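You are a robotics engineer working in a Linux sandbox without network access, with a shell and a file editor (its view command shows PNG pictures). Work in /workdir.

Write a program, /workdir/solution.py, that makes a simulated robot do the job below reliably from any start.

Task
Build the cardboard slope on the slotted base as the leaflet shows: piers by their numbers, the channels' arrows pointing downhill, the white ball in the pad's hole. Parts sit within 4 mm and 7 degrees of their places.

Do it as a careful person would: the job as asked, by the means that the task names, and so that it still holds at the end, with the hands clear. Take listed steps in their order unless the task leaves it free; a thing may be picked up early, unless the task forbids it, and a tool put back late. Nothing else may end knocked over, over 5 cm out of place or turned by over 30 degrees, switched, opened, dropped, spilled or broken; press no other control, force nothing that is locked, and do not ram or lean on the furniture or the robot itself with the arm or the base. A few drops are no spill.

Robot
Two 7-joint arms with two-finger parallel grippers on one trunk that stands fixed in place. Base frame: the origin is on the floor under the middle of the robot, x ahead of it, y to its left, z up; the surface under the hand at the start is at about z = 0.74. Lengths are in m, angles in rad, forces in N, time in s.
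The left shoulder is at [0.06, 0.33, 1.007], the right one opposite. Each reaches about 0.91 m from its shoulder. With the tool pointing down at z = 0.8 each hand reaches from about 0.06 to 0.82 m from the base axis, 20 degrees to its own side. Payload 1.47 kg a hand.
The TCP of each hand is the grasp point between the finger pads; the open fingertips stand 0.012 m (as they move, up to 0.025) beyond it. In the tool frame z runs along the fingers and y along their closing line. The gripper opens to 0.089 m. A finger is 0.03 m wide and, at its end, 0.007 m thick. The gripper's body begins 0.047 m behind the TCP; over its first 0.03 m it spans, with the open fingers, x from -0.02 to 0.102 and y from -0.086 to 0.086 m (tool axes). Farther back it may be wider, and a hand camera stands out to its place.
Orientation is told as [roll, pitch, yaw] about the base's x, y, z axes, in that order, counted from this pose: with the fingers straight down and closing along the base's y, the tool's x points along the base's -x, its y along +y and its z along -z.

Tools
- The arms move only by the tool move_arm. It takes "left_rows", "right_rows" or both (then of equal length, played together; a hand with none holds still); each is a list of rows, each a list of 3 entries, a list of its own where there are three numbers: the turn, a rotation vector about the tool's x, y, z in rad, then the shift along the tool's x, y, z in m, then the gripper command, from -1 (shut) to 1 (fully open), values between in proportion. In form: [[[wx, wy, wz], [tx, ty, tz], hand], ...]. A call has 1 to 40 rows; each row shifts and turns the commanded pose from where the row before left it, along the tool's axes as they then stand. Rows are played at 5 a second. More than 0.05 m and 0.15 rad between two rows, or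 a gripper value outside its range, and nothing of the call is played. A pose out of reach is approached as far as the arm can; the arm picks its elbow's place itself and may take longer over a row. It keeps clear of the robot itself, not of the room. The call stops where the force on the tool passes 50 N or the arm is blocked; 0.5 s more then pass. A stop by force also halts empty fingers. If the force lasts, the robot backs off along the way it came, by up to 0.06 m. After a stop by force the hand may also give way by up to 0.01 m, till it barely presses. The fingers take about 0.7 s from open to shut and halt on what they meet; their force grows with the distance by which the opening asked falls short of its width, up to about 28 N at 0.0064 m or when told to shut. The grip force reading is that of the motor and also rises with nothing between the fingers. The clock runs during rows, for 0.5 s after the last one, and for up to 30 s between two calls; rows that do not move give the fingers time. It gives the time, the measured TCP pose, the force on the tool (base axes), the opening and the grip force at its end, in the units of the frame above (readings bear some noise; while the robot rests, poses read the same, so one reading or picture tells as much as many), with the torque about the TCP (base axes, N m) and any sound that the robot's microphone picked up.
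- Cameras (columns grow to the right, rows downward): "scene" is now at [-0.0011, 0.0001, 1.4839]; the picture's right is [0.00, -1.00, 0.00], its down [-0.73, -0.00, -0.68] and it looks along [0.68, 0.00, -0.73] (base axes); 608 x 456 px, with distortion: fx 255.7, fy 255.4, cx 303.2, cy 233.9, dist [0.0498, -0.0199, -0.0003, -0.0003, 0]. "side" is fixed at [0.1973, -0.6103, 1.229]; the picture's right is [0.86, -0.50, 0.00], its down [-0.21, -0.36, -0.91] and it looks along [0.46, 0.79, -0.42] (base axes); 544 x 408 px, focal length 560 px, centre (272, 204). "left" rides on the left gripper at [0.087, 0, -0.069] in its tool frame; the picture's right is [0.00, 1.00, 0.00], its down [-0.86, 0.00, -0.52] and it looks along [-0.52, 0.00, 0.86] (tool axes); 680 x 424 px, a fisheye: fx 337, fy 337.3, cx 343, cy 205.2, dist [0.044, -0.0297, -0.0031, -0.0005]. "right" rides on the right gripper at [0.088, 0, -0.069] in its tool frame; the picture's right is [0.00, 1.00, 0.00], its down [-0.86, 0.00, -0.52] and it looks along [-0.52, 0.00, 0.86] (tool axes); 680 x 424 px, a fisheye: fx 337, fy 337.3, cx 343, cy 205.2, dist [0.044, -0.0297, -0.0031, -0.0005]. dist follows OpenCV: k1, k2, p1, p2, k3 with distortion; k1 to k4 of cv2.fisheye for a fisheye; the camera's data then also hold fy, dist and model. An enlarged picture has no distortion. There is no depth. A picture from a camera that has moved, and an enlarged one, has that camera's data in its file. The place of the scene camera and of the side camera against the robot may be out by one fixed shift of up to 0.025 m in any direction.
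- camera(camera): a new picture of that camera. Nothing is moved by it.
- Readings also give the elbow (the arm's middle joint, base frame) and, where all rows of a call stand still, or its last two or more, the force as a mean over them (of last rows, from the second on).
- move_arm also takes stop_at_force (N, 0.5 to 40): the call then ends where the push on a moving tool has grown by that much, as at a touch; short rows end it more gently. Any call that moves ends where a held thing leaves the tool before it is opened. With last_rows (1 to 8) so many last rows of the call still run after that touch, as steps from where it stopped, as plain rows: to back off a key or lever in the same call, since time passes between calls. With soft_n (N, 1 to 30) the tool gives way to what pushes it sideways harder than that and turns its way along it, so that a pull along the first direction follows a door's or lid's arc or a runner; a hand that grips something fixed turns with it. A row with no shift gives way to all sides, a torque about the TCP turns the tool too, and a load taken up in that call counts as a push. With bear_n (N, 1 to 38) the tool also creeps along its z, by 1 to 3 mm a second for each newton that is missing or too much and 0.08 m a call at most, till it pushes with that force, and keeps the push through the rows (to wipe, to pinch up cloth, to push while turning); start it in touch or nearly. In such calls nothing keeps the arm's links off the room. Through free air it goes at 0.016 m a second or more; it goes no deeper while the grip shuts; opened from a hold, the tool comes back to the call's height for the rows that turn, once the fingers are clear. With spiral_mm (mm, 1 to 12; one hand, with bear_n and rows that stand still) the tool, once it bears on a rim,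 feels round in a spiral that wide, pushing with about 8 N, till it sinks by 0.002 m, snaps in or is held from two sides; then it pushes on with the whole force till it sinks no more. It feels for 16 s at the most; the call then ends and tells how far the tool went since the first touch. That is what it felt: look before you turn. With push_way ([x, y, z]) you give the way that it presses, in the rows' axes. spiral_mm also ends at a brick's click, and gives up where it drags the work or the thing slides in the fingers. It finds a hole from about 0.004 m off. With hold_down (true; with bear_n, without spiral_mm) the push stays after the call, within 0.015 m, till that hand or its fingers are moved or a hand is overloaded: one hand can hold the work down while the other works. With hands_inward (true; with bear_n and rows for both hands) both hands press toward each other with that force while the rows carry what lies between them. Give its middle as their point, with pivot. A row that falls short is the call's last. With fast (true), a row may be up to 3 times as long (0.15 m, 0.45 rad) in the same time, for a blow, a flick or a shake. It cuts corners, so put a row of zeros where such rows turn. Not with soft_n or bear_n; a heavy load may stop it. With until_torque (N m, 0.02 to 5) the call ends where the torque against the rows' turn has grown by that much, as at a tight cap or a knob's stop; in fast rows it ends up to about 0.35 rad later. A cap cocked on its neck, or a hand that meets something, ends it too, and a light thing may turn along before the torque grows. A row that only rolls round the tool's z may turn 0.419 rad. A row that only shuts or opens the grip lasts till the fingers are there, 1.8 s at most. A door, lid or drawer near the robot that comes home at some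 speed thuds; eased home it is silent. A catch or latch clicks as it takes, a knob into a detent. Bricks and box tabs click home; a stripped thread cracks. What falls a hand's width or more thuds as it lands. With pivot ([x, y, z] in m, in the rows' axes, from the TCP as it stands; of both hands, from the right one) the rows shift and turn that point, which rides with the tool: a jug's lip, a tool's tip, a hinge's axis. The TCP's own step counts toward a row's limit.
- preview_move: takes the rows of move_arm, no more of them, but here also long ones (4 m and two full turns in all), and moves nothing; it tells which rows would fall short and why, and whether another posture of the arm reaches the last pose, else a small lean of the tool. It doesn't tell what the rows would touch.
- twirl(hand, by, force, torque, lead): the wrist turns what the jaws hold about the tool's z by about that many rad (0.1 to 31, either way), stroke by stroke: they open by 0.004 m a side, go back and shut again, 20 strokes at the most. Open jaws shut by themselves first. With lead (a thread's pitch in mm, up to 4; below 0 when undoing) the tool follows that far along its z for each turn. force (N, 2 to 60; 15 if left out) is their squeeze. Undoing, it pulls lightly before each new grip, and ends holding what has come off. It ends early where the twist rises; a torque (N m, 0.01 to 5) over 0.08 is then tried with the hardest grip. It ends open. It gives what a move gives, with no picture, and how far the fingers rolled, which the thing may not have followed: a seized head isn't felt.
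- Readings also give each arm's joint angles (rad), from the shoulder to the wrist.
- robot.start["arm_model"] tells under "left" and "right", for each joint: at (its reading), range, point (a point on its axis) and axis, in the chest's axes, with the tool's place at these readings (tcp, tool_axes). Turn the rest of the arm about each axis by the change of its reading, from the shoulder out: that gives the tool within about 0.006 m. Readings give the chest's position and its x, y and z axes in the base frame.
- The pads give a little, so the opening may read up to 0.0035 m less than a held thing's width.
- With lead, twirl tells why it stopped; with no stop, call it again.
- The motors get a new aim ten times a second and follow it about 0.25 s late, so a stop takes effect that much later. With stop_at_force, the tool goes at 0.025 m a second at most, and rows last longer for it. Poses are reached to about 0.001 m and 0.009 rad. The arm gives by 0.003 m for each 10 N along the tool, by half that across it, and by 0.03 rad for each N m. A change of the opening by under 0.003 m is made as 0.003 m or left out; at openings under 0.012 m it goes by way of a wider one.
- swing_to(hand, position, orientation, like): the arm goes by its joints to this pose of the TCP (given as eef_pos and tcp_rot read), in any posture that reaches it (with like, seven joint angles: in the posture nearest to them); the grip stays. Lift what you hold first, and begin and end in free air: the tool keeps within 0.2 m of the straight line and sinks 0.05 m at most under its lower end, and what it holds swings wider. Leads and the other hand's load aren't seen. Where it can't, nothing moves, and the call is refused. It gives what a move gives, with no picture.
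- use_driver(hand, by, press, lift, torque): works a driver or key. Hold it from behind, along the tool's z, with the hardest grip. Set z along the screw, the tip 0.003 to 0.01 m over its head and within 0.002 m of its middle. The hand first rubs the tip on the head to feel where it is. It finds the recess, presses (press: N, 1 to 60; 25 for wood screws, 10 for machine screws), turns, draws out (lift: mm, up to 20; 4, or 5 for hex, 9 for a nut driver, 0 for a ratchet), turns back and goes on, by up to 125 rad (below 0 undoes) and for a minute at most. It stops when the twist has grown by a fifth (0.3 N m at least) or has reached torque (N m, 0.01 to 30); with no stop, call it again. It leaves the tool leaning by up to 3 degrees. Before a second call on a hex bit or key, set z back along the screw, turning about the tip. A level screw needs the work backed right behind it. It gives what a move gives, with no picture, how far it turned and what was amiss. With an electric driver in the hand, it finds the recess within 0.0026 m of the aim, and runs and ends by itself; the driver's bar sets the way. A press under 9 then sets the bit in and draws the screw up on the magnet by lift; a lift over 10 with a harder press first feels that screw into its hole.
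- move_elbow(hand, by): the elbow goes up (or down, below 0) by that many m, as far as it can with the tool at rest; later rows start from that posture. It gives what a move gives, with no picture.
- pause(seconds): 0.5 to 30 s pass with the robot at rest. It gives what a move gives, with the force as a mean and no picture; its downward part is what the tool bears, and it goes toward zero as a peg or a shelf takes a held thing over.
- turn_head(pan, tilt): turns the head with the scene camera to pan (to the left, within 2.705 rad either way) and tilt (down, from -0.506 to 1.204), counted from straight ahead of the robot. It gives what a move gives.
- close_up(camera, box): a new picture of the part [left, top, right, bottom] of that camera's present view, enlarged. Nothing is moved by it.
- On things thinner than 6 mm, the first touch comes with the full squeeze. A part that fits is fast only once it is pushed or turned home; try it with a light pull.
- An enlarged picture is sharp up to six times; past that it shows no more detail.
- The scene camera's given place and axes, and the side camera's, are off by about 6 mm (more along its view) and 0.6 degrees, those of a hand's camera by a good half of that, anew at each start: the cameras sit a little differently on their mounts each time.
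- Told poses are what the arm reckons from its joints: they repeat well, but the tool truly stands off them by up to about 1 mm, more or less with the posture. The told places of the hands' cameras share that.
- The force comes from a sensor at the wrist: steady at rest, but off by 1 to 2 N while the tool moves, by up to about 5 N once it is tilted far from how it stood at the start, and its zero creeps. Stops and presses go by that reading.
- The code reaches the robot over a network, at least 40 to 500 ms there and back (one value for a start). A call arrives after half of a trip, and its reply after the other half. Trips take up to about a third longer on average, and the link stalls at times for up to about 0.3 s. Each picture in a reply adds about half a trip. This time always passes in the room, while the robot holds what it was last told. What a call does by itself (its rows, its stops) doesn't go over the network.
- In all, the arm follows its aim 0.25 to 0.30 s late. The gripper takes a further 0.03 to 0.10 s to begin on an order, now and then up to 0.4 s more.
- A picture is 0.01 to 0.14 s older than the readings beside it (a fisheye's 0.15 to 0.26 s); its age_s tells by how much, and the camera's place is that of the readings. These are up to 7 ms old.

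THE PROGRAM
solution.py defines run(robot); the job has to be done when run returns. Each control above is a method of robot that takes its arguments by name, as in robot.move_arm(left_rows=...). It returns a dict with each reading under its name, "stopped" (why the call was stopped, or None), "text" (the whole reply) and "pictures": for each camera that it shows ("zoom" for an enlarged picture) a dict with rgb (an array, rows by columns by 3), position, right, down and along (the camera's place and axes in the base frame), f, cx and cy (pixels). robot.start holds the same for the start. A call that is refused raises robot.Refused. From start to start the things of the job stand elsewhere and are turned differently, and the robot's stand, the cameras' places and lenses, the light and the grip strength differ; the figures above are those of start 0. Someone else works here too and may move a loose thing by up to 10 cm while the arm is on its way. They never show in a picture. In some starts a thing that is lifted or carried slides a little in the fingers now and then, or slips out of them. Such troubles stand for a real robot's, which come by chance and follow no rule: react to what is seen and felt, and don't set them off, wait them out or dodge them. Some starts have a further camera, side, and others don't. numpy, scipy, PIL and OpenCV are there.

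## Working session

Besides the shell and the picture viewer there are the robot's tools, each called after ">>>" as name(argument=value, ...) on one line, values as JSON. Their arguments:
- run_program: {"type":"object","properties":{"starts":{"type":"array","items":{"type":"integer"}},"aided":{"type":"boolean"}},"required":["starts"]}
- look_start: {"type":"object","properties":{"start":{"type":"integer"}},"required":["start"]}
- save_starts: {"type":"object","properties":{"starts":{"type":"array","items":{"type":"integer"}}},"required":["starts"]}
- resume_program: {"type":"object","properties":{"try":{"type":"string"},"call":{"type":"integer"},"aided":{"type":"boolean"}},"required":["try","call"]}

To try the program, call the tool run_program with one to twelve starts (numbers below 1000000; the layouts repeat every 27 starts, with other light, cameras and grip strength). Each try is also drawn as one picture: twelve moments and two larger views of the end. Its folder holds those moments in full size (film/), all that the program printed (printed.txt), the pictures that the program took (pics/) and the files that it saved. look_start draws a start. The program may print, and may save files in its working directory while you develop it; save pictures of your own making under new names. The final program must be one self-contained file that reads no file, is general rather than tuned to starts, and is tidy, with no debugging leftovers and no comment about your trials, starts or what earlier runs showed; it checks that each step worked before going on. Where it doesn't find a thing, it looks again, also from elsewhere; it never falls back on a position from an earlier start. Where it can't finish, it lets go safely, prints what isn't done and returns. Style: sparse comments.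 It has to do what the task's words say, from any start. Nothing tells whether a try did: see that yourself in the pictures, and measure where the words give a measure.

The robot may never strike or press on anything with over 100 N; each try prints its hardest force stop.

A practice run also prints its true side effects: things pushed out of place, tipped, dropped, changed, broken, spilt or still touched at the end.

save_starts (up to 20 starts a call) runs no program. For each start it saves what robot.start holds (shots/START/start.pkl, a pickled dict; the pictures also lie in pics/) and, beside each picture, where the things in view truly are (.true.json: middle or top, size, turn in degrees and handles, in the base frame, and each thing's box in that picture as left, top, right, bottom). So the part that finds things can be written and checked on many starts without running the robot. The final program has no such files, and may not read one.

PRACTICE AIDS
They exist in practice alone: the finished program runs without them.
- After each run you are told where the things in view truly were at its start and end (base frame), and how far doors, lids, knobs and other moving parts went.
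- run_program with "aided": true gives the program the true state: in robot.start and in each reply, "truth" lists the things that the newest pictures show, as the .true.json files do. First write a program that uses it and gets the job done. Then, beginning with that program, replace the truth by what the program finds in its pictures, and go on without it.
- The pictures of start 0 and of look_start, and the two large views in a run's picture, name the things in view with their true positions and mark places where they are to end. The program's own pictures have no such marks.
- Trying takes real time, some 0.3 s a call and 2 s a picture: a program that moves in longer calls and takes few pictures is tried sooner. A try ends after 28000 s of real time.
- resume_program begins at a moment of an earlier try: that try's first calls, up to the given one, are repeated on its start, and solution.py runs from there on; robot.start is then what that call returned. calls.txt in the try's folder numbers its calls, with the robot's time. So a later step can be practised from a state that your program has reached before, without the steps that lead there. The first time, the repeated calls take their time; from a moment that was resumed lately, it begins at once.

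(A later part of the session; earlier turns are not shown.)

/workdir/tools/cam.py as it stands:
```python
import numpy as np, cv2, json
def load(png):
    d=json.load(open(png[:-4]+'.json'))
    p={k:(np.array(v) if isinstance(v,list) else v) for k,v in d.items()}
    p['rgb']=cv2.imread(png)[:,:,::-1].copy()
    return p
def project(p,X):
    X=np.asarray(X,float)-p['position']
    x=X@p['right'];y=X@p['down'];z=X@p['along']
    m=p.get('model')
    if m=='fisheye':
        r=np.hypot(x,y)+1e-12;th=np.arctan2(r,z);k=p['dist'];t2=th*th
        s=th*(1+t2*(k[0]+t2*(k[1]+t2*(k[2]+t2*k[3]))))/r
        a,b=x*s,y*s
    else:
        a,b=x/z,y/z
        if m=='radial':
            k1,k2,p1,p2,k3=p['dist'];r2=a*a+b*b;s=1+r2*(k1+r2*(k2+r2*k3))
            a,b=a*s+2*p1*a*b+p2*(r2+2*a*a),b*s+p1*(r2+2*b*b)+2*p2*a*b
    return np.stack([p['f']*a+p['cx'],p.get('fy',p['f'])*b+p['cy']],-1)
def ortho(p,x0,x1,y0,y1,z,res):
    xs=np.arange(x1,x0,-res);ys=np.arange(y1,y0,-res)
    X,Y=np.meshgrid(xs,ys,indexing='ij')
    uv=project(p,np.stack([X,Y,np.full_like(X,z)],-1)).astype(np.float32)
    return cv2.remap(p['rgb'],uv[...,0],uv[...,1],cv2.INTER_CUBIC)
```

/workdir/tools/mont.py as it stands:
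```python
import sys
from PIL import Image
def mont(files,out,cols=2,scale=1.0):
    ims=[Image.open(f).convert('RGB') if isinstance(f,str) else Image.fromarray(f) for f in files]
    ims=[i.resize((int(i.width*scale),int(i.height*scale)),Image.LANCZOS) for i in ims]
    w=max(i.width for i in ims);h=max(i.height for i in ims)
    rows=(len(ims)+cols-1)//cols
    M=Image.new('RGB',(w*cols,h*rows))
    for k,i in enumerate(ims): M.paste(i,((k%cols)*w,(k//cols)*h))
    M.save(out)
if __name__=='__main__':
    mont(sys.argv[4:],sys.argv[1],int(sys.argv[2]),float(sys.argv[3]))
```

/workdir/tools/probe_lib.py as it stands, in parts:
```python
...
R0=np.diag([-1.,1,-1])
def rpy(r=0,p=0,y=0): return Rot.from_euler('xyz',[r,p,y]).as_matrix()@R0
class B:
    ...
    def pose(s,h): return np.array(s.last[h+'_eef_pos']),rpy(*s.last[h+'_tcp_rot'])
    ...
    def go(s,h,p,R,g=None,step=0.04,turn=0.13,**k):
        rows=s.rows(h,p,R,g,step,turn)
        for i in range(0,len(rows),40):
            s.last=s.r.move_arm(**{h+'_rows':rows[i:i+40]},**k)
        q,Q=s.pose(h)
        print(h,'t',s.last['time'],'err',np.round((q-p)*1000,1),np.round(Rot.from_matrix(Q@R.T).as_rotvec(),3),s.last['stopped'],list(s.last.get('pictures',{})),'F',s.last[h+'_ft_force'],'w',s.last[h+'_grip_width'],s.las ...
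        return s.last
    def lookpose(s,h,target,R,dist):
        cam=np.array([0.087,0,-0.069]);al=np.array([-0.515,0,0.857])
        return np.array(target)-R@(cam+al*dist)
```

>>> run_program(starts=[0])

```text
start 0: the program ran to its end; ended at 22 s after 15 calls; force stops 0; side effects: none; picture: runs/005_start0/film.png
truly, at the start (base frame, m): card pier middle [0.638, 0.217, 0.798], turned -92.0 degrees; card pier middle [0.643, 0.337, 0.79], turned -92.0 degrees; card pier middle [0.637, 0.177, 0.776], turned -92.0 degrees; card pier middle [0.641, 0.297, 0.769], turned -92.0 degrees; card backstop middle [0.64, 0.257, 0.776], turned -92.0 degrees; card channel middle [0.66, -0.055, 0.749], turned -97.0 degrees; card channel middle [0.736, 0.015, 0.749], turned -92.0 degrees; target pad middle [0.654, -0.199, 0.748], turned 31.0 degrees; white ball middle [0.773, -0.197, 0.749], turned -22.0 degrees; pier holder middle [0.64, 0.257, 0.749], turned -92.0 degrees; orange ball middle [0.532, -0.322, 0.755], turned 90.0 degrees; metal spacer middle [0.576, -0.298, 0.76], turned -90.0 degrees
truly, at the end (base frame, m): card pier middle [0.638, 0.217, 0.798], turned -92.0 degrees; card pier middle [0.643, 0.337, 0.79], turned -92.0 degrees; card pier middle [0.637, 0.177, 0.776], turned -92.0 degrees; card pier middle [0.641, 0.297, 0.769], turned -92.0 degrees; card backstop middle [0.64, 0.257, 0.776], turned -92.0 degrees; card channel middle [0.66, -0.055, 0.749], turned -97.0 degrees; card channel middle [0.736, 0.015, 0.749], turned -92.0 degrees; target pad middle [0.654, -0.199, 0.748], turned 31.0 degrees; white ball middle [0.773, -0.197, 0.749], turned -22.0 degrees; ball rest middle [0.724, -0.165, 0.745], turned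 -90.0 degrees; metal spacer middle [0.624, -0.298, 0.76], turned -90.0 degrees; metal spacer middle [0.576, -0.298, 0.76], turned -90.0 degrees; catch dish middle [0.714, -0.285, 0.748], turned -90.0 degrees; orange ball middle [0.532, -0.322, 0.755], turned 90.0 degrees; metal spacer middle [0.624, -0.346, 0.76], turned -90.0 degrees; metal spacer middle [0.576, -0.346, 0.76], turned -90.0 degrees
right t 2.4 err [-0.4 -0.4  0.3] [0.003 0.002 0.002] None [] F [-0.2, 0.5, -0.6] w 0.0888 0.1 [0.489, -0.417, -0.354, 2.325, -0.147, 1.215, -2.927]
time: 2.4
left_eef_pos: [0.3874, 0.2548, 1.0726]
left_tcp_rot: [-0.002, 0.002, 0.002]
left_ft_force: [0.0, 0.2, 0.1]
left_moment: [-0.02, 0.0, 0.01]
left_grip_width: 0.0888
left_grasp_force: 0.0
left_joint angles: [1.161, -0.67, -0.66, 2.176, -0.389, 1.527, -2.508]
left_elbow: [0.03, 0.4799, 1.2621]
right_eef_pos: [0.4196, -0.3004, 1.0003]
right_tcp_rot: [0.003, 0.002, 0.002]
right_ft_force: [-0.2, 0.5, -0.6]
right_moment: [-0.07, -0.03, 0.0]
right_grip_width: 0.0888
right_grasp_force: 0.1
right_joint angles: [0.489, -0.417, -0.354, 2.325, -0.147, 1.215, -2.927]
right_elbow: [0.0041, -0.3811, 1.2949]
right joints allow a turn about the tool's z of: [6.283, -0.175]
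chest position: [-0.0001, -0.0, 1.007]
chest axes: [[1.0, -0.0001, 0.0], [0.0001, 1.0, 0.0], [0.0, 0.0, 1.0]]
head pan, tilt: [0.002, 0.819]
left t 4.8 err [-0.3 -0.3  0.7] [ 0.003  0.002 -0.   ] None [] F [0.2, -0.3, 0.2] w 0.0888 0.0 [1.492, 0.031, -1.316, 2.232, 0.035, 0.902, -2.988]
left t 8.4 err [ 1.3  0.5 -0.2] [ 0.003 -0.002  0.004] None [] F [0.3, 0.2, 0.6] w 0.0888 0.0 [1.311, 0.396, -0.876, 2.089, 0.407, 0.833, -2.946]
left t 10.8 err [-0.8 -0.5  1. ] [-0.004  0.    -0.002] None [] F [-0.3, 0.3, 0.0] w 0.0888 0.1 [1.332, 0.548, -0.784, 1.862, 0.482, 0.927, -2.819]
left t 13.5 err [ 0.  -0.1 -0.5] [-0.004  0.    -0.003] None [] F [0.0, 0.4, 0.1] w 0.0216 0.1 [1.325, 0.55, -0.778, 1.861, 0.482, 0.925, -2.822]
left t 17.9 err [-1.2 -1.   1.1] [ 0.002 -0.005  0.002] None [] F [0.6, 0.4, 0.0] w 0.0888 0.0 [1.141, -0.654, -0.848, 2.306, -0.492, 1.333, -2.606]
right t 20.7 err [ 1.5 -0.4 -0.7] [-0.004  0.     0.   ] None [] F [0.2, 0.1, 0.2] w 0.0888 0.2 [0.59, 0.653, -0.183, 1.504, 0.129, 0.997, -2.77]
{'stopped': None, 'text': 'right hand would fall short: row 5, 6, 7 (row 5: the arm is stretched; short by 0.029 m and 0.0 rad; no clear posture reaches the last pose from here)', 'right hand would fall short': 'row 5, 6, 7 (row 5: the arm is stretched; short by 0.029 m and 0.0 rad; no clear posture reaches the last pose from here)', 'pictures': {}}
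```

```bash
cd /workdir; p=runs/005_start0/pics; ls $p/*.png; python3 tools/mont.py view/a.png 3 0.8 $(ls $p/*.png | grep -v 000_ | tail -7)
```

```text
runs/005_start0/pics/000_left.png
runs/005_start0/pics/000_right.png
runs/005_start0/pics/000_scene.png
runs/005_start0/pics/000_side.png
runs/005_start0/pics/003_left.png
runs/005_start0/pics/005_zoom.png
runs/005_start0/pics/007_zoom.png
runs/005_start0/pics/010_zoom.png
runs/005_start0/pics/012_left.png
runs/005_start0/pics/013_zoom.png
runs/005_start0/pics/017_zoom.png
```

View /workdir/view/a.png

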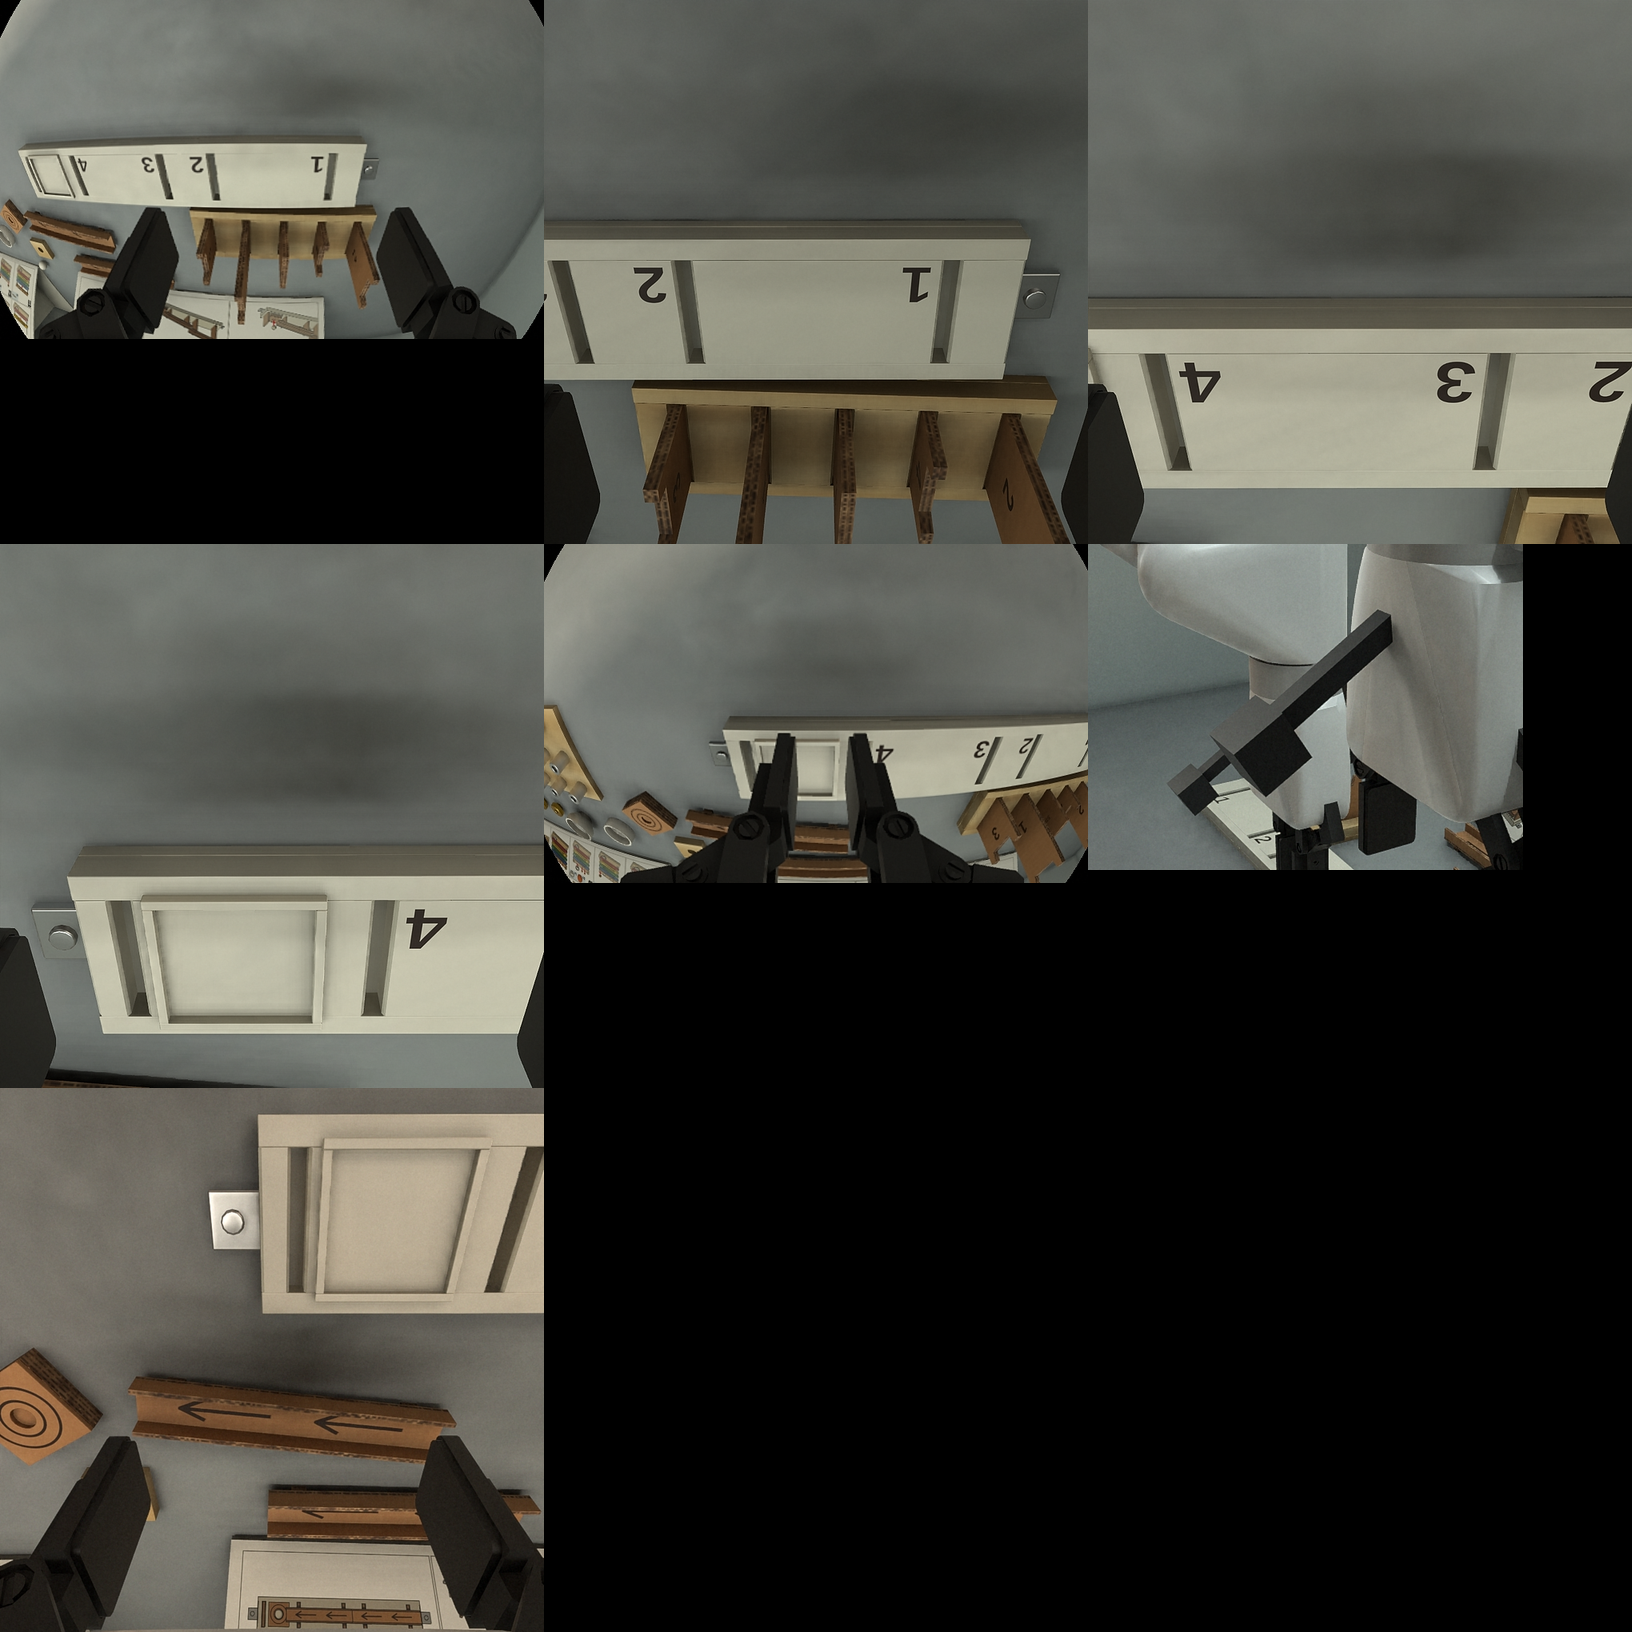

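```bash
cd /workdir; cat > solution.py <<'E'
import sys; sys.path.insert(0,'/workdir/tools')
from probe_lib import *
from cam import project
def G(w): return w/0.089*2-1
def zoomat(robot,cam,X,half):
    p=robot.camera(camera=cam)['pictures'][cam]
    u,v=project(p,X)
    H,W=p['rgb'].shape[:2]
    return robot.close_up(camera=cam,box=[int(max(0,u-half)),int(max(0,v-half)),int(min(W,u+half)),int(min(H,v+half))])
def run(robot):
    b=B(robot)
    b.go('left',[0.42,0.35,1.0],rpy())
    b.go('right',[0.42,-0.1,0.80],rpy())
    for w in [0.089,0.07,0.05,0.03,0.015,0.0]:
        b.go('right',[0.42,-0.1,0.772],rpy(),g=G(w))
        robot.pause(seconds=1)
        b.go('right',[0.42,-0.1,0.745],rpy(),step=0.002,stop_at_force=3)
        r=robot.pause(seconds=0.5); print(w,r['right_eef_pos'],r['right_ft_force'],r['right_grip_width']); b.last=r
        b.go('right',[0.42,-0.1,0.772],rpy())
    R=rpy(0,0,np.radians(-97))
    b.go('right',[0.6,-0.055,0.88],R,g=G(0.05))
    b.go('right',[0.66,-0.055,0.82],R)
    zoomat(robot,'right',[0.66,-0.055,0.75],200)
    b.go('right',[0.66,-0.055,0.768],R)
    b.go('right',[0.66,-0.055,0.768],R,g=G(0.027))
    b.go('right',[0.66,-0.055,0.90],R)
    zoomat(robot,'right',[0.66,-0.055,0.885],200)
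    R=rpy(0,0,np.radians(-90))
    b.go('right',[0.66,-0.055,1.0],R)
    zoomat(robot,'side',[0.66,-0.055,0.985],75)
    Rl=rpy(0,np.radians(-65),0)
    b.go('left',b.lookpose('left',[0.66,-0.055,0.985],Rl,0.30)+[0,0.25,0],Rl)
    b.go('left',b.lookpose('left',[0.66,-0.0,0.985],Rl,0.28),Rl)
    zoomat(robot,'left',[0.66,-0.055,0.985],120)
    zoomat(robot,'left',[0.66,0.0,0.985],57)
    zoomat(robot,'left',[0.66,-0.11,0.985],57)
E
```

```text
(no output)
```

>>> run_program(starts=[0])

```text
start 0: the program ran to its end; ended at 87 s after 52 calls; force stops 0; side effects: slope channel1 is still touched; picture: runs/006_start0/film.png
truly, at the start (base frame, m): card pier middle [0.638, 0.217, 0.798], turned -92.0 degrees; card pier middle [0.643, 0.337, 0.79], turned -92.0 degrees; card pier middle [0.637, 0.177, 0.776], turned -92.0 degrees; card pier middle [0.641, 0.297, 0.769], turned -92.0 degrees; card backstop middle [0.64, 0.257, 0.776], turned -92.0 degrees; card channel middle [0.66, -0.055, 0.749], turned -97.0 degrees; card channel middle [0.736, 0.015, 0.749], turned -92.0 degrees; target pad middle [0.654, -0.199, 0.748], turned 31.0 degrees; white ball middle [0.773, -0.197, 0.749], turned -22.0 degrees; pier holder middle [0.64, 0.257, 0.749], turned -92.0 degrees; orange ball middle [0.532, -0.322, 0.755], turned 90.0 degrees; metal spacer middle [0.576, -0.298, 0.76], turned -90.0 degrees
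truly, at the end (base frame, m): card pier middle [0.638, 0.217, 0.798], turned -92.0 degrees; card pier middle [0.643, 0.337, 0.79], turned -92.0 degrees; card pier middle [0.637, 0.177, 0.776], turned -92.0 degrees; card pier middle [0.641, 0.297, 0.769], turned -92.0 degrees; card backstop middle [0.64, 0.257, 0.776], turned -92.0 degrees; card channel middle [0.66, -0.056, 0.982], turned -90.0 degrees; card channel middle [0.736, 0.015, 0.749], turned -92.0 degrees; target pad middle [0.654, -0.199, 0.748], turned 31.0 degrees; white ball middle [0.773, -0.197, 0.749], turned -22.0 degrees; ball rest middle [0.724, -0.165, 0.745], turned -90.0 degrees; cardboard slope leaflet middle [0.876, 0.109, 0.873], turned -93.0 degrees; metal spacer middle [0.624, -0.298, 0.76], turned -90.0 degrees; catch dish middle [0.714, -0.285, 0.748], turned -90.0 degrees; metal spacer middle [0.576, -0.298, 0.76], turned -90.0 degrees; metal spacer middle [0.624, -0.346, 0.76], turned -90.0 degrees; orange ball middle [0.532, -0.322, 0.755], turned 90.0 degrees
0.227, -0.023, 2.407, 0.014, 0.508, -2.585]
right t 43.2 err [ 0.5  0.4 -0.2] [0.    0.002 0.   ] None [] F [-0.1, 0.0, -0.2] w 0.0147 0.1 [0.592, 0.23, -0.023, 2.403, 0.014, 0.51, -2.583]
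right t 47.4 err [ 0.7  0.6 20.3] [0.    0.002 0.   ] stopped in row 6 (right hand): the force on the tool changed by as much as was asked; the commanded pose now lies on the row's line, as far along as the tool got [] F [0.0, -0.1, 0.4] w 0.0147 0.0 [0.59, 0.25, -0.021, 2.403, 0.014, 0.49, -2.585]
0.015 [0.4207, -0.0994, 0.7653] [0.1, -0.1, 0.1] 0.0147
right t 50.1 err [-0.4 -0.4  0.1] [ 0.    -0.007  0.   ] None [] F [0.1, 0.2, -0.1] w 0.0147 0.1 [0.592, 0.223, -0.023, 2.414, 0.003, 0.497, -2.574]
right t 51.4 err [-0.4  0.6 -0.1] [0.    0.004 0.   ] None [] F [0.0, 0.1, -0.1] w 0.0 22.6 [0.588, 0.229, -0.019, 2.405, 0.012, 0.511, -2.581]
right t 55.7 err [ 0.   0.7 19.4] [0.    0.004 0.   ] stopped in row 6 (right hand): the force on the tool changed by as much as was asked; the commanded pose now lies on the row's line, as far along as the tool got [] F [-0.1, 0.0, 0.1] w 0.0 22.6 [0.586, 0.25, -0.016, 2.405, 0.01, 0.489, -2.581]
0.0 [0.4201, -0.0993, 0.7644] [-0.2, 0.0, 0.2] 0.0
right t 58.5 err [-0.6 -0.9 -0.1] [0.    0.004 0.   ] None [] F [-0.2, 0.0, -0.3] w 0.0 22.4 [0.583, 0.227, -0.016, 2.409, 0.01, 0.51, -2.583]
right t 62.4 err [0.1 0.3 1. ] [-0.002 -0.004 -0.004] None [] F [-0.2, 0.2, -0.3] w 0.05 0.0 [0.696, 0.552, -0.283, 1.559, 0.166, 1.052, -1.073]
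right t 64.2 err [0.6 0.  1.2] [-0.    -0.003 -0.002] None [] F [-0.2, 0.1, -0.3] w 0.0504 0.0 [0.592, 0.826, -0.244, 1.279, 0.204, 1.059, -1.122]
right t 67.2 err [-0.6  0.3 -1.6] [0.    0.004 0.007] None [] F [-0.2, 0.4, -0.3] w 0.05 0.2 [0.579, 0.904, -0.218, 1.299, 0.211, 0.963, -1.136]
right t 69.0 err [0.6 0.4 0.8] [ 0.     0.002 -0.002] None [] F [-0.1, 0.3, -0.1] w 0.03 18.1 [0.579, 0.904, -0.22, 1.293, 0.211, 0.969, -1.127]
right t 71.5 err [-0.8 -0.6 -0.5] [ 0.002 -0.007 -0.002] None [] F [-0.4, 0.2, -0.3] w 0.03 15.9 [0.592, 0.737, -0.257, 1.201, 0.183, 1.218, -1.11]
right t 74.8 err [-0.2 -0.3  0.3] [ 0.001 -0.    -0.002] None [] F [0.0, 0.1, 0.3] w 0.03 15.6 [0.534, 0.757, -0.218, 0.866, 0.152, 1.531, -1.201]
left t 79.2 err [-0.4 -1.  -0.5] [0.003 0.003 0.002] None [] F [0.3, 0.5, -0.5] w 0.0888 0.2 [0.759, -0.627, -0.347, 2.794, -1.955, 0.56, -1.117]
left t 82.0 err [0.5 1.8 1.4] [-0.006 -0.004 -0.003] None [] F [0.0, 0.6, 0.1] w 0.0888 0.2 [0.955, -0.094, -0.066, 2.351, -1.632, 0.784, -1.012]
```

```bash
cd /workdir; grep -E '^0\.' runs/006_start0/printed.txt; p=runs/006_start0/pics; python3 tools/mont.py view/a.png 3 0.8 $(ls $p/*zoom.png)
```

```text
0.089 [0.4195, -0.1, 0.7523] [0.0, 0.0, 0.2] 0.0888
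0.07 [0.4205, -0.1001, 0.7588] [-0.4, 0.3, 0.0] 0.0699
0.05 [0.42, -0.1005, 0.7627] [0.0, -0.2, 0.4] 0.05
0.03 [0.42, -0.1001, 0.7648] [-0.3, 0.0, -0.1] 0.03
0.015 [0.4207, -0.0994, 0.7653] [0.1, -0.1, 0.1] 0.0147
0.0 [0.4201, -0.0993, 0.7644] [-0.2, 0.0, 0.2] 0.0
```

View /workdir/view/a.png

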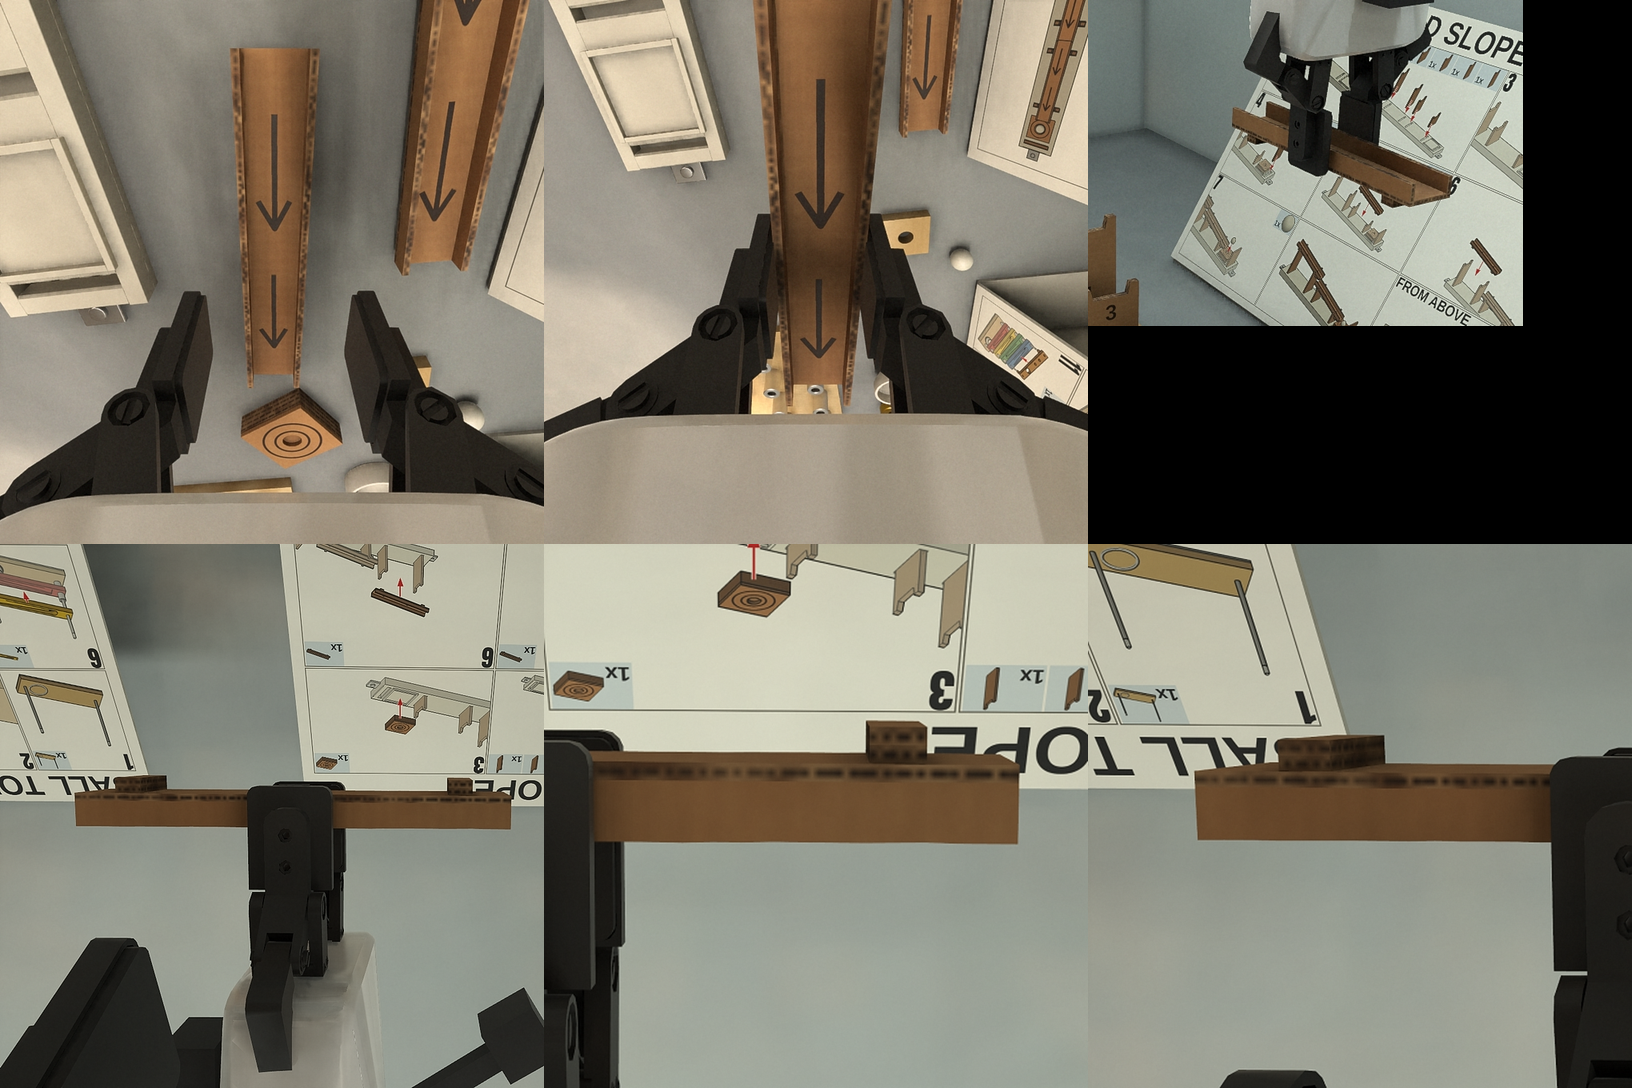

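```bash
cd /workdir; cat >> tools/cam.py <<'E'
def plane(p,o,u,v,ur,vr,res,grid=0.01):
    """picture of plane o+a*u+b*v, a to the right, b up"""
    a=np.arange(ur[0],ur[1],res);b=np.arange(vr[1],vr[0],-res)
    A,Bm=np.meshgrid(a,b)
    X=np.array(o)+A[...,None]*np.array(u)+Bm[...,None]*np.array(v)
    uv=project(p,X).astype(np.float32)
    im=cv2.remap(p['rgb'],uv[...,0],uv[...,1],cv2.INTER_CUBIC)
    if grid:
        for t in np.arange(np.ceil(ur[0]/grid)*grid,ur[1],grid):
            c=int(round((t-ur[0])/res)); im[::4,c:c+1]=(0,255,255); cv2.putText(im,'%d'%round(t*1000),(c+2,10),0,0.35,(255,0,0),1)
        for t in np.arange(np.ceil(vr[0]/grid)*grid,vr[1],grid):
            c=int(round((vr[1]-t)/res)); im[c:c+1,::4]=(0,255,255); cv2.putText(im,'%d'%round(t*1000),(0,c-2),0,0.35,(255,0,0),1)
    return im
E
cat > tools/m1.py <<'E'
import sys,glob;sys.path.insert(0,'tools')
from cam import *; from mont import mont
z=sorted(glob.glob('runs/006_start0/pics/*zoom.png'))
ims=[plane(load(z[3]),[0.645,-0.056,0.982],[0,1,0],[0,0,1],(-0.1,0.1),(-0.02,0.02),0.000125)]
ims.append(np.maximum(plane(load(z[4]),[0.645,-0.056,0.982],[0,1,0],[0,0,1],(-0.1,0.1),(-0.02,0.02),0.000125),plane(load(z[5]),[0.645,-0.056,0.982],[0,1,0],[0,0,1],(-0.1,0.1),(-0.02,0.02),0.000125)))
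z=sorted(glob.glob('runs/005_start0/pics/*zoom.png'))
ims.append(plane(load(z[0]),[0.56,0.25,0.758],[0,-1,0],[1,0,0],(-0.1,0.1),(-0.045,0.045),0.000125))
mont(ims[:2],'view/a.png',1)
ims=[plane(load(z[i]),[0.56,0,0.758],[0,-1,0],[1,0,0],(-0.37,0.1),(-0.05,0.05),0.0003) for i in range(3)]
mont(ims,'view/b.png',1)
E
python3 tools/m1.py
```

```text
(no output)
```

View /workdir/view/a.png

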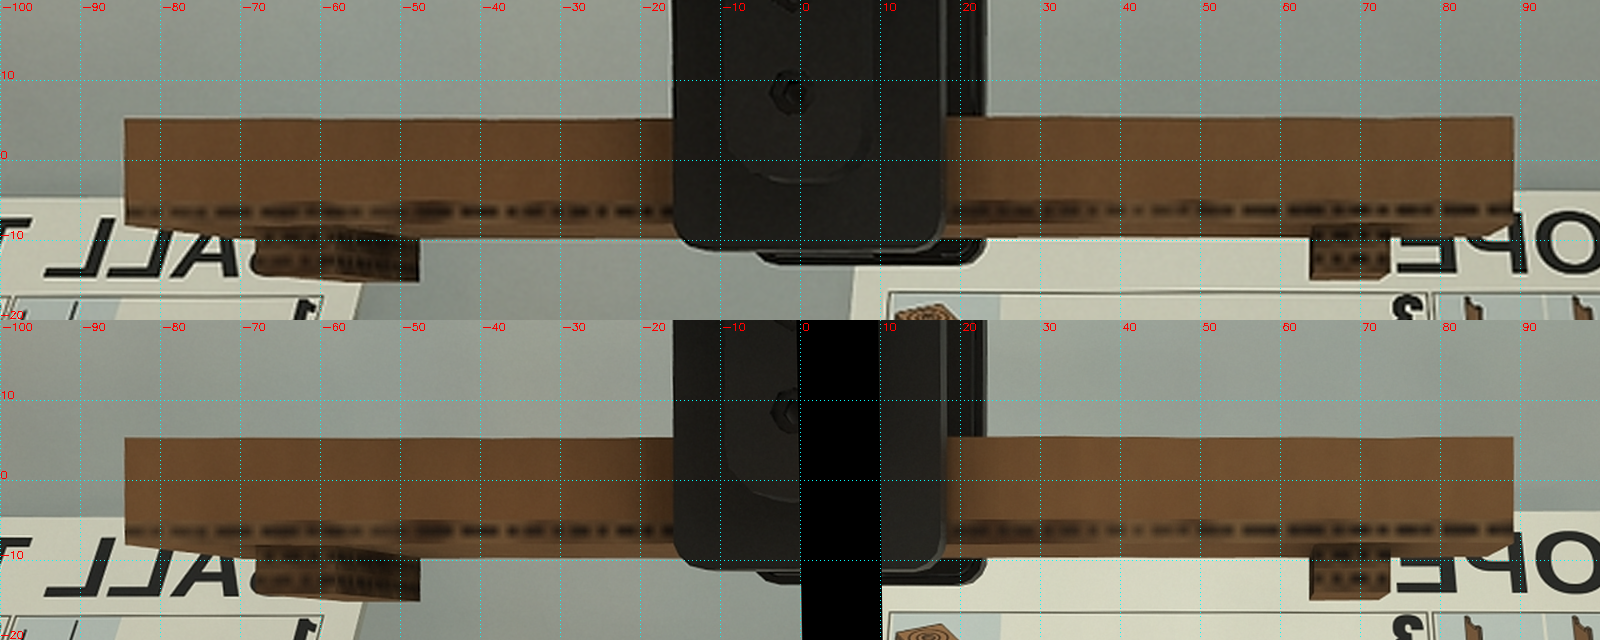

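View /workdir/view/b.png

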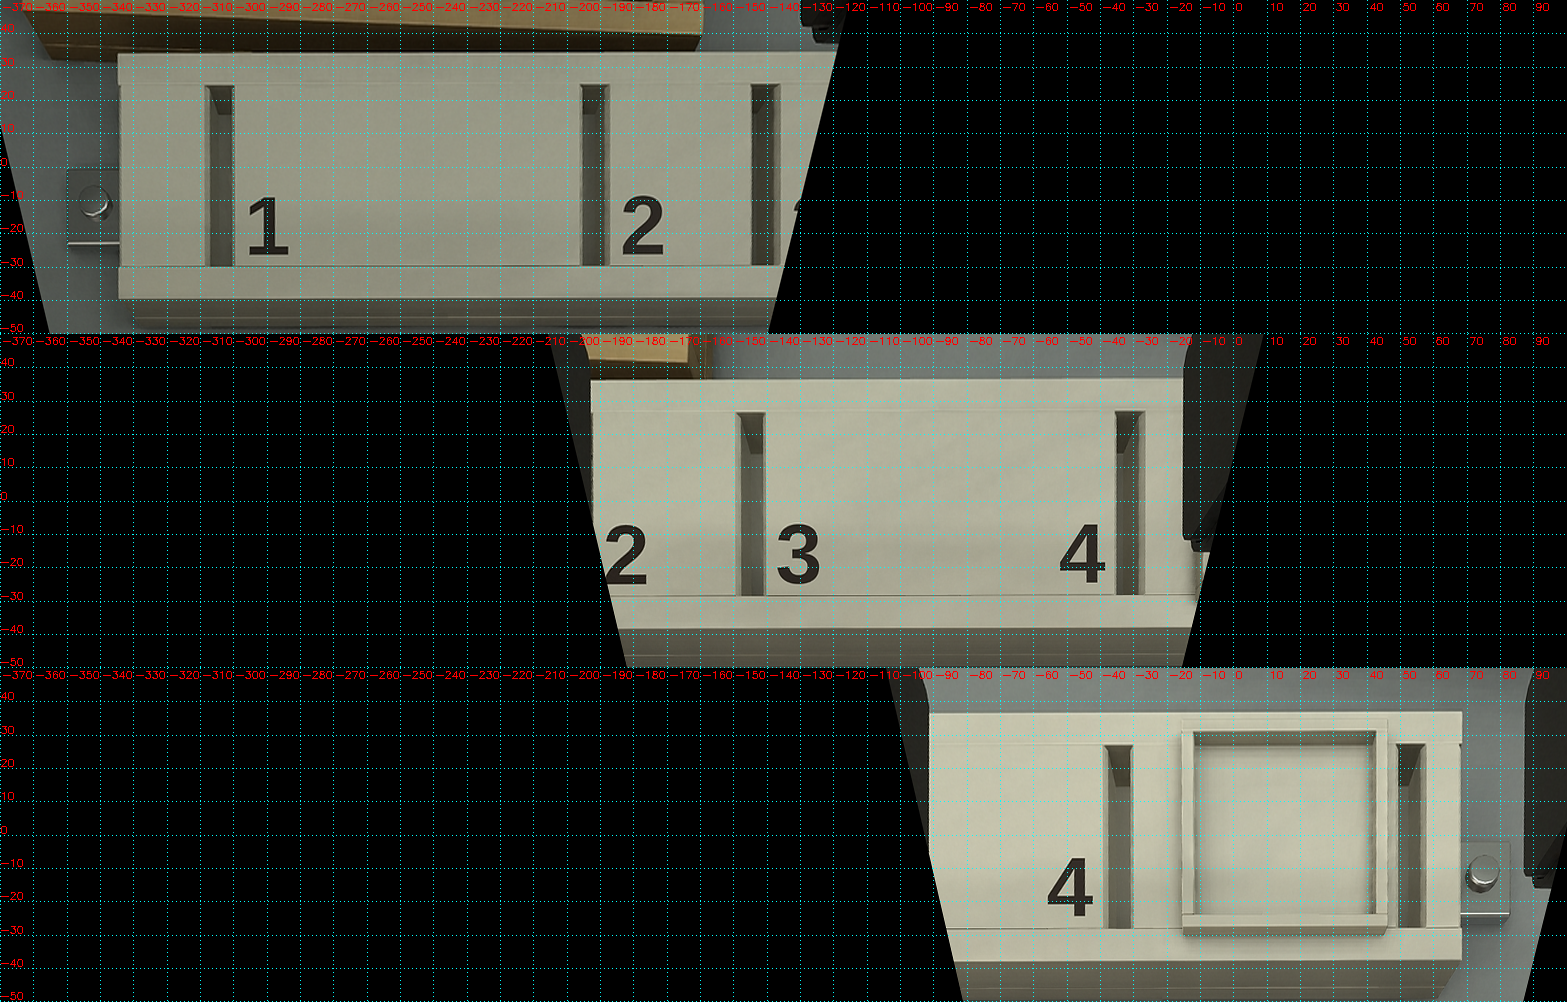

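```bash
cd /workdir; cat > solution.py <<'E'
import sys,time; sys.path.insert(0,'/workdir/tools')
from probe_lib import *
def run(robot):
    b=B(robot)
    b.go('right',[0.42,-0.3,1.0],rpy())
    b.go('left',[0.5,0.15,0.90],rpy())
    def show(tag):
        p,R=b.pose('left'); print(tag,b.last['time'],np.round((p-[0.5,0.15,0.9])*1000,1),b.last['left_tcp_rot'],b.last['left_joint angles'])
    def mv(t,w=(0,0,0),n=1,z=0):
        t=R0.T@np.array(t)/1000/n; w=R0.T@np.array(w,float)/n
        b.last=robot.move_arm(left_rows=[[w.tolist(),t.tolist(),1]]*n+[[[0,0,0],[0,0,0],1]]*z)
    show('start')
    for i in range(2): b.last=robot.pause(seconds=0.5); show('pause')
    for i in range(2): mv([0,0,0]); show('zero')
    for i in range(6): mv([0,0.4,0]); show('y+0.4')
    for i in range(6): mv([0,-0.4,0]); show('y-0.4')
    for i in range(6): mv([0.4,0,0]); show('x+0.4')
    for i in range(6): mv([-0.4,0,0]); show('x-0.4')
    for i in range(6): mv([0,0,-3]); show('z-3')
    for i in range(3): mv([0,0,6]); show('z+6')
    for i in range(4): mv([0,0,0],[0.003,0,0]); show('roll+3')
    for i in range(4): mv([0,0,0],[-0.003,0,0]); show('roll-3')
    for i in range(3):
        mv([0,40,0],n=2,z=3); show('y+40')
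        mv([0,-40,0],n=2,z=3); show('y-40')
    mv([0,0,-40],n=2,z=3); show('z-40')
    b.last=robot.pause(seconds=2); show('pause')
E
```

```text
(no output)
```

>>> run_program(starts=[0])

```text
start 0: the program ran to its end; ended at 81 s after 55 calls; force stops 0; side effects: none; picture: runs/007_start0/film.png
truly, at the start (base frame, m): card pier middle [0.638, 0.217, 0.798], turned -92.0 degrees; card pier middle [0.643, 0.337, 0.79], turned -92.0 degrees; card pier middle [0.637, 0.177, 0.776], turned -92.0 degrees; card pier middle [0.641, 0.297, 0.769], turned -92.0 degrees; card backstop middle [0.64, 0.257, 0.776], turned -92.0 degrees; card channel middle [0.66, -0.055, 0.749], turned -97.0 degrees; card channel middle [0.736, 0.015, 0.749], turned -92.0 degrees; target pad middle [0.654, -0.199, 0.748], turned 31.0 degrees; white ball middle [0.773, -0.197, 0.749], turned -22.0 degrees; pier holder middle [0.64, 0.257, 0.749], turned -92.0 degrees; orange ball middle [0.532, -0.322, 0.755], turned 90.0 degrees; metal spacer middle [0.576, -0.298, 0.76], turned -90.0 degrees
truly, at the end (base frame, m): card pier middle [0.638, 0.217, 0.798], turned -92.0 degrees; card pier middle [0.643, 0.337, 0.79], turned -92.0 degrees; card pier middle [0.637, 0.177, 0.776], turned -92.0 degrees; card pier middle [0.641, 0.297, 0.769], turned -92.0 degrees; card backstop middle [0.64, 0.257, 0.776], turned -92.0 degrees; card channel middle [0.66, -0.055, 0.749], turned -97.0 degrees; card channel middle [0.736, 0.015, 0.749], turned -92.0 degrees; target pad middle [0.654, -0.199, 0.748], turned 31.0 degrees; white ball middle [0.773, -0.197, 0.749], turned -22.0 degrees; pier holder middle [0.64, 0.257, 0.749], turned -92.0 degrees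; orange ball middle [0.532, -0.322, 0.755], turned 90.0 degrees; orange ball middle [0.532, -0.37, 0.755], turned 90.0 degrees; metal spacer middle [0.576, -0.298, 0.76], turned -90.0 degrees; metal spacer middle [0.576, -0.346, 0.76], turned -90.0 degrees; metal spacer middle [0.576, -0.394, 0.76], turned -90.0 degrees; peg board middle [0.579, -0.37, 0.749], turned -90.0 degrees
.2 -0.1 -3.2] [0.0, 0.0, 0.003] [1.36, 0.183, -1.004, 2.129, 0.194, 0.922, -2.894]
z-3 43.9 [ 0.2 -0.2 -6.1] [0.0, -0.002, 0.003] [1.354, 0.19, -1.0, 2.133, 0.202, 0.915, -2.899]
z-3 45.2 [ 0.6 -0.2 -9.2] [0.0, -0.002, 0.003] [1.349, 0.199, -0.995, 2.135, 0.211, 0.906, -2.906]
z-3 46.4 [  0.5  -0.3 -11.9] [0.0, -0.002, 0.003] [1.344, 0.204, -0.99, 2.138, 0.218, 0.899, -2.911]
z-3 47.7 [  0.6  -0.7 -15.3] [0.0, -0.002, 0.003] [1.339, 0.213, -0.983, 2.142, 0.227, 0.892, -2.918]
z-3 49.0 [  0.5  -0.1 -18.5] [0.0, 0.0, 0.002] [1.333, 0.22, -0.979, 2.147, 0.234, 0.885, -2.923]
z+6 50.2 [  0.5   0.4 -12. ] [-0.001, -0.002, 0.003] [1.339, 0.201, -0.984, 2.142, 0.215, 0.897, -2.909]
z+6 51.6 [ 0.2 -0.3 -6.1] [0.0, -0.002, 0.003] [1.386, 0.199, -1.031, 2.133, 0.216, 0.915, -2.909]
z+6 52.9 [ 0.  -0.2  0.3] [0.0, -0.002, 0.002] [1.391, 0.182, -1.037, 2.126, 0.195, 0.93, -2.896]
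roll+3 54.1 [ 0.  -0.1  0. ] [0.0, -0.002, 0.003] [1.391, 0.183, -1.037, 2.126, 0.197, 0.93, -2.896]
roll+3 55.4 [ 0.  -0.2  0.1] [0.008, -0.002, 0.003] [1.393, 0.187, -1.037, 2.122, 0.19, 0.934, -2.889]
roll+3 56.7 [ 0.  -0.2  0.1] [0.008, -0.002, 0.003] [1.393, 0.187, -1.037, 2.122, 0.19, 0.934, -2.889]
roll+3 58.0 [ 0.  -0.2  0.1] [0.008, -0.002, 0.003] [1.393, 0.187, -1.037, 2.122, 0.19, 0.934, -2.889]
roll-3 59.2 [ 0.  -0.2  0.1] [0.008, -0.002, 0.003] [1.393, 0.187, -1.037, 2.122, 0.19, 0.934, -2.889]
roll-3 60.5 [ 0.  -0.2  0.1] [0.008, -0.002, 0.003] [1.393, 0.187, -1.037, 2.122, 0.19, 0.934, -2.889]
roll-3 61.8 [ 0.  -0.2  0.1] [0.008, -0.002, 0.003] [1.393, 0.187, -1.037, 2.122, 0.19, 0.934, -2.889]
roll-3 63.2 [-0.1 -0.1  0. ] [0.0, -0.002, 0.004] [1.389, 0.182, -1.035, 2.126, 0.195, 0.93, -2.896]
y+40 65.2 [ 0.1 39.9  0.1] [0.0, -0.002, 0.004] [1.356, 0.11, -1.068, 2.18, 0.122, 0.911, -2.922]
y-40 67.3 [ 0.  -0.4 -0.2] [0.0, -0.002, 0.004] [1.36, 0.175, -1.004, 2.128, 0.183, 0.927, -2.887]
y+40 69.5 [-0.1 40.1  0.2] [0.0, -0.002, 0.004] [1.325, 0.101, -1.033, 2.18, 0.112, 0.911, -2.915]
y-40 71.5 [-0.4  0.1  0. ] [0.0, -0.002, 0.004] [1.384, 0.18, -1.03, 2.126, 0.192, 0.929, -2.894]
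y+40 73.6 [ 0.  39.9  0.3] [0.0, -0.002, 0.004] [1.351, 0.108, -1.061, 2.18, 0.119, 0.911, -2.92]
y-40 75.7 [-0.4 -0.2 -0.5] [0.0, -0.002, 0.004] [1.403, 0.187, -1.051, 2.128, 0.202, 0.929, -2.899]
z-40 77.8 [  0.2   0.2 -39.9] [0.0, -0.002, 0.004] [1.328, 0.278, -0.974, 2.168, 0.309, 0.838, -2.976]
pause 80.8 [  0.2   0.2 -39.9] [0.0, -0.002, 0.004] [1.328, 0.278, -0.974, 2.168, 0.309, 0.838, -2.976]
```

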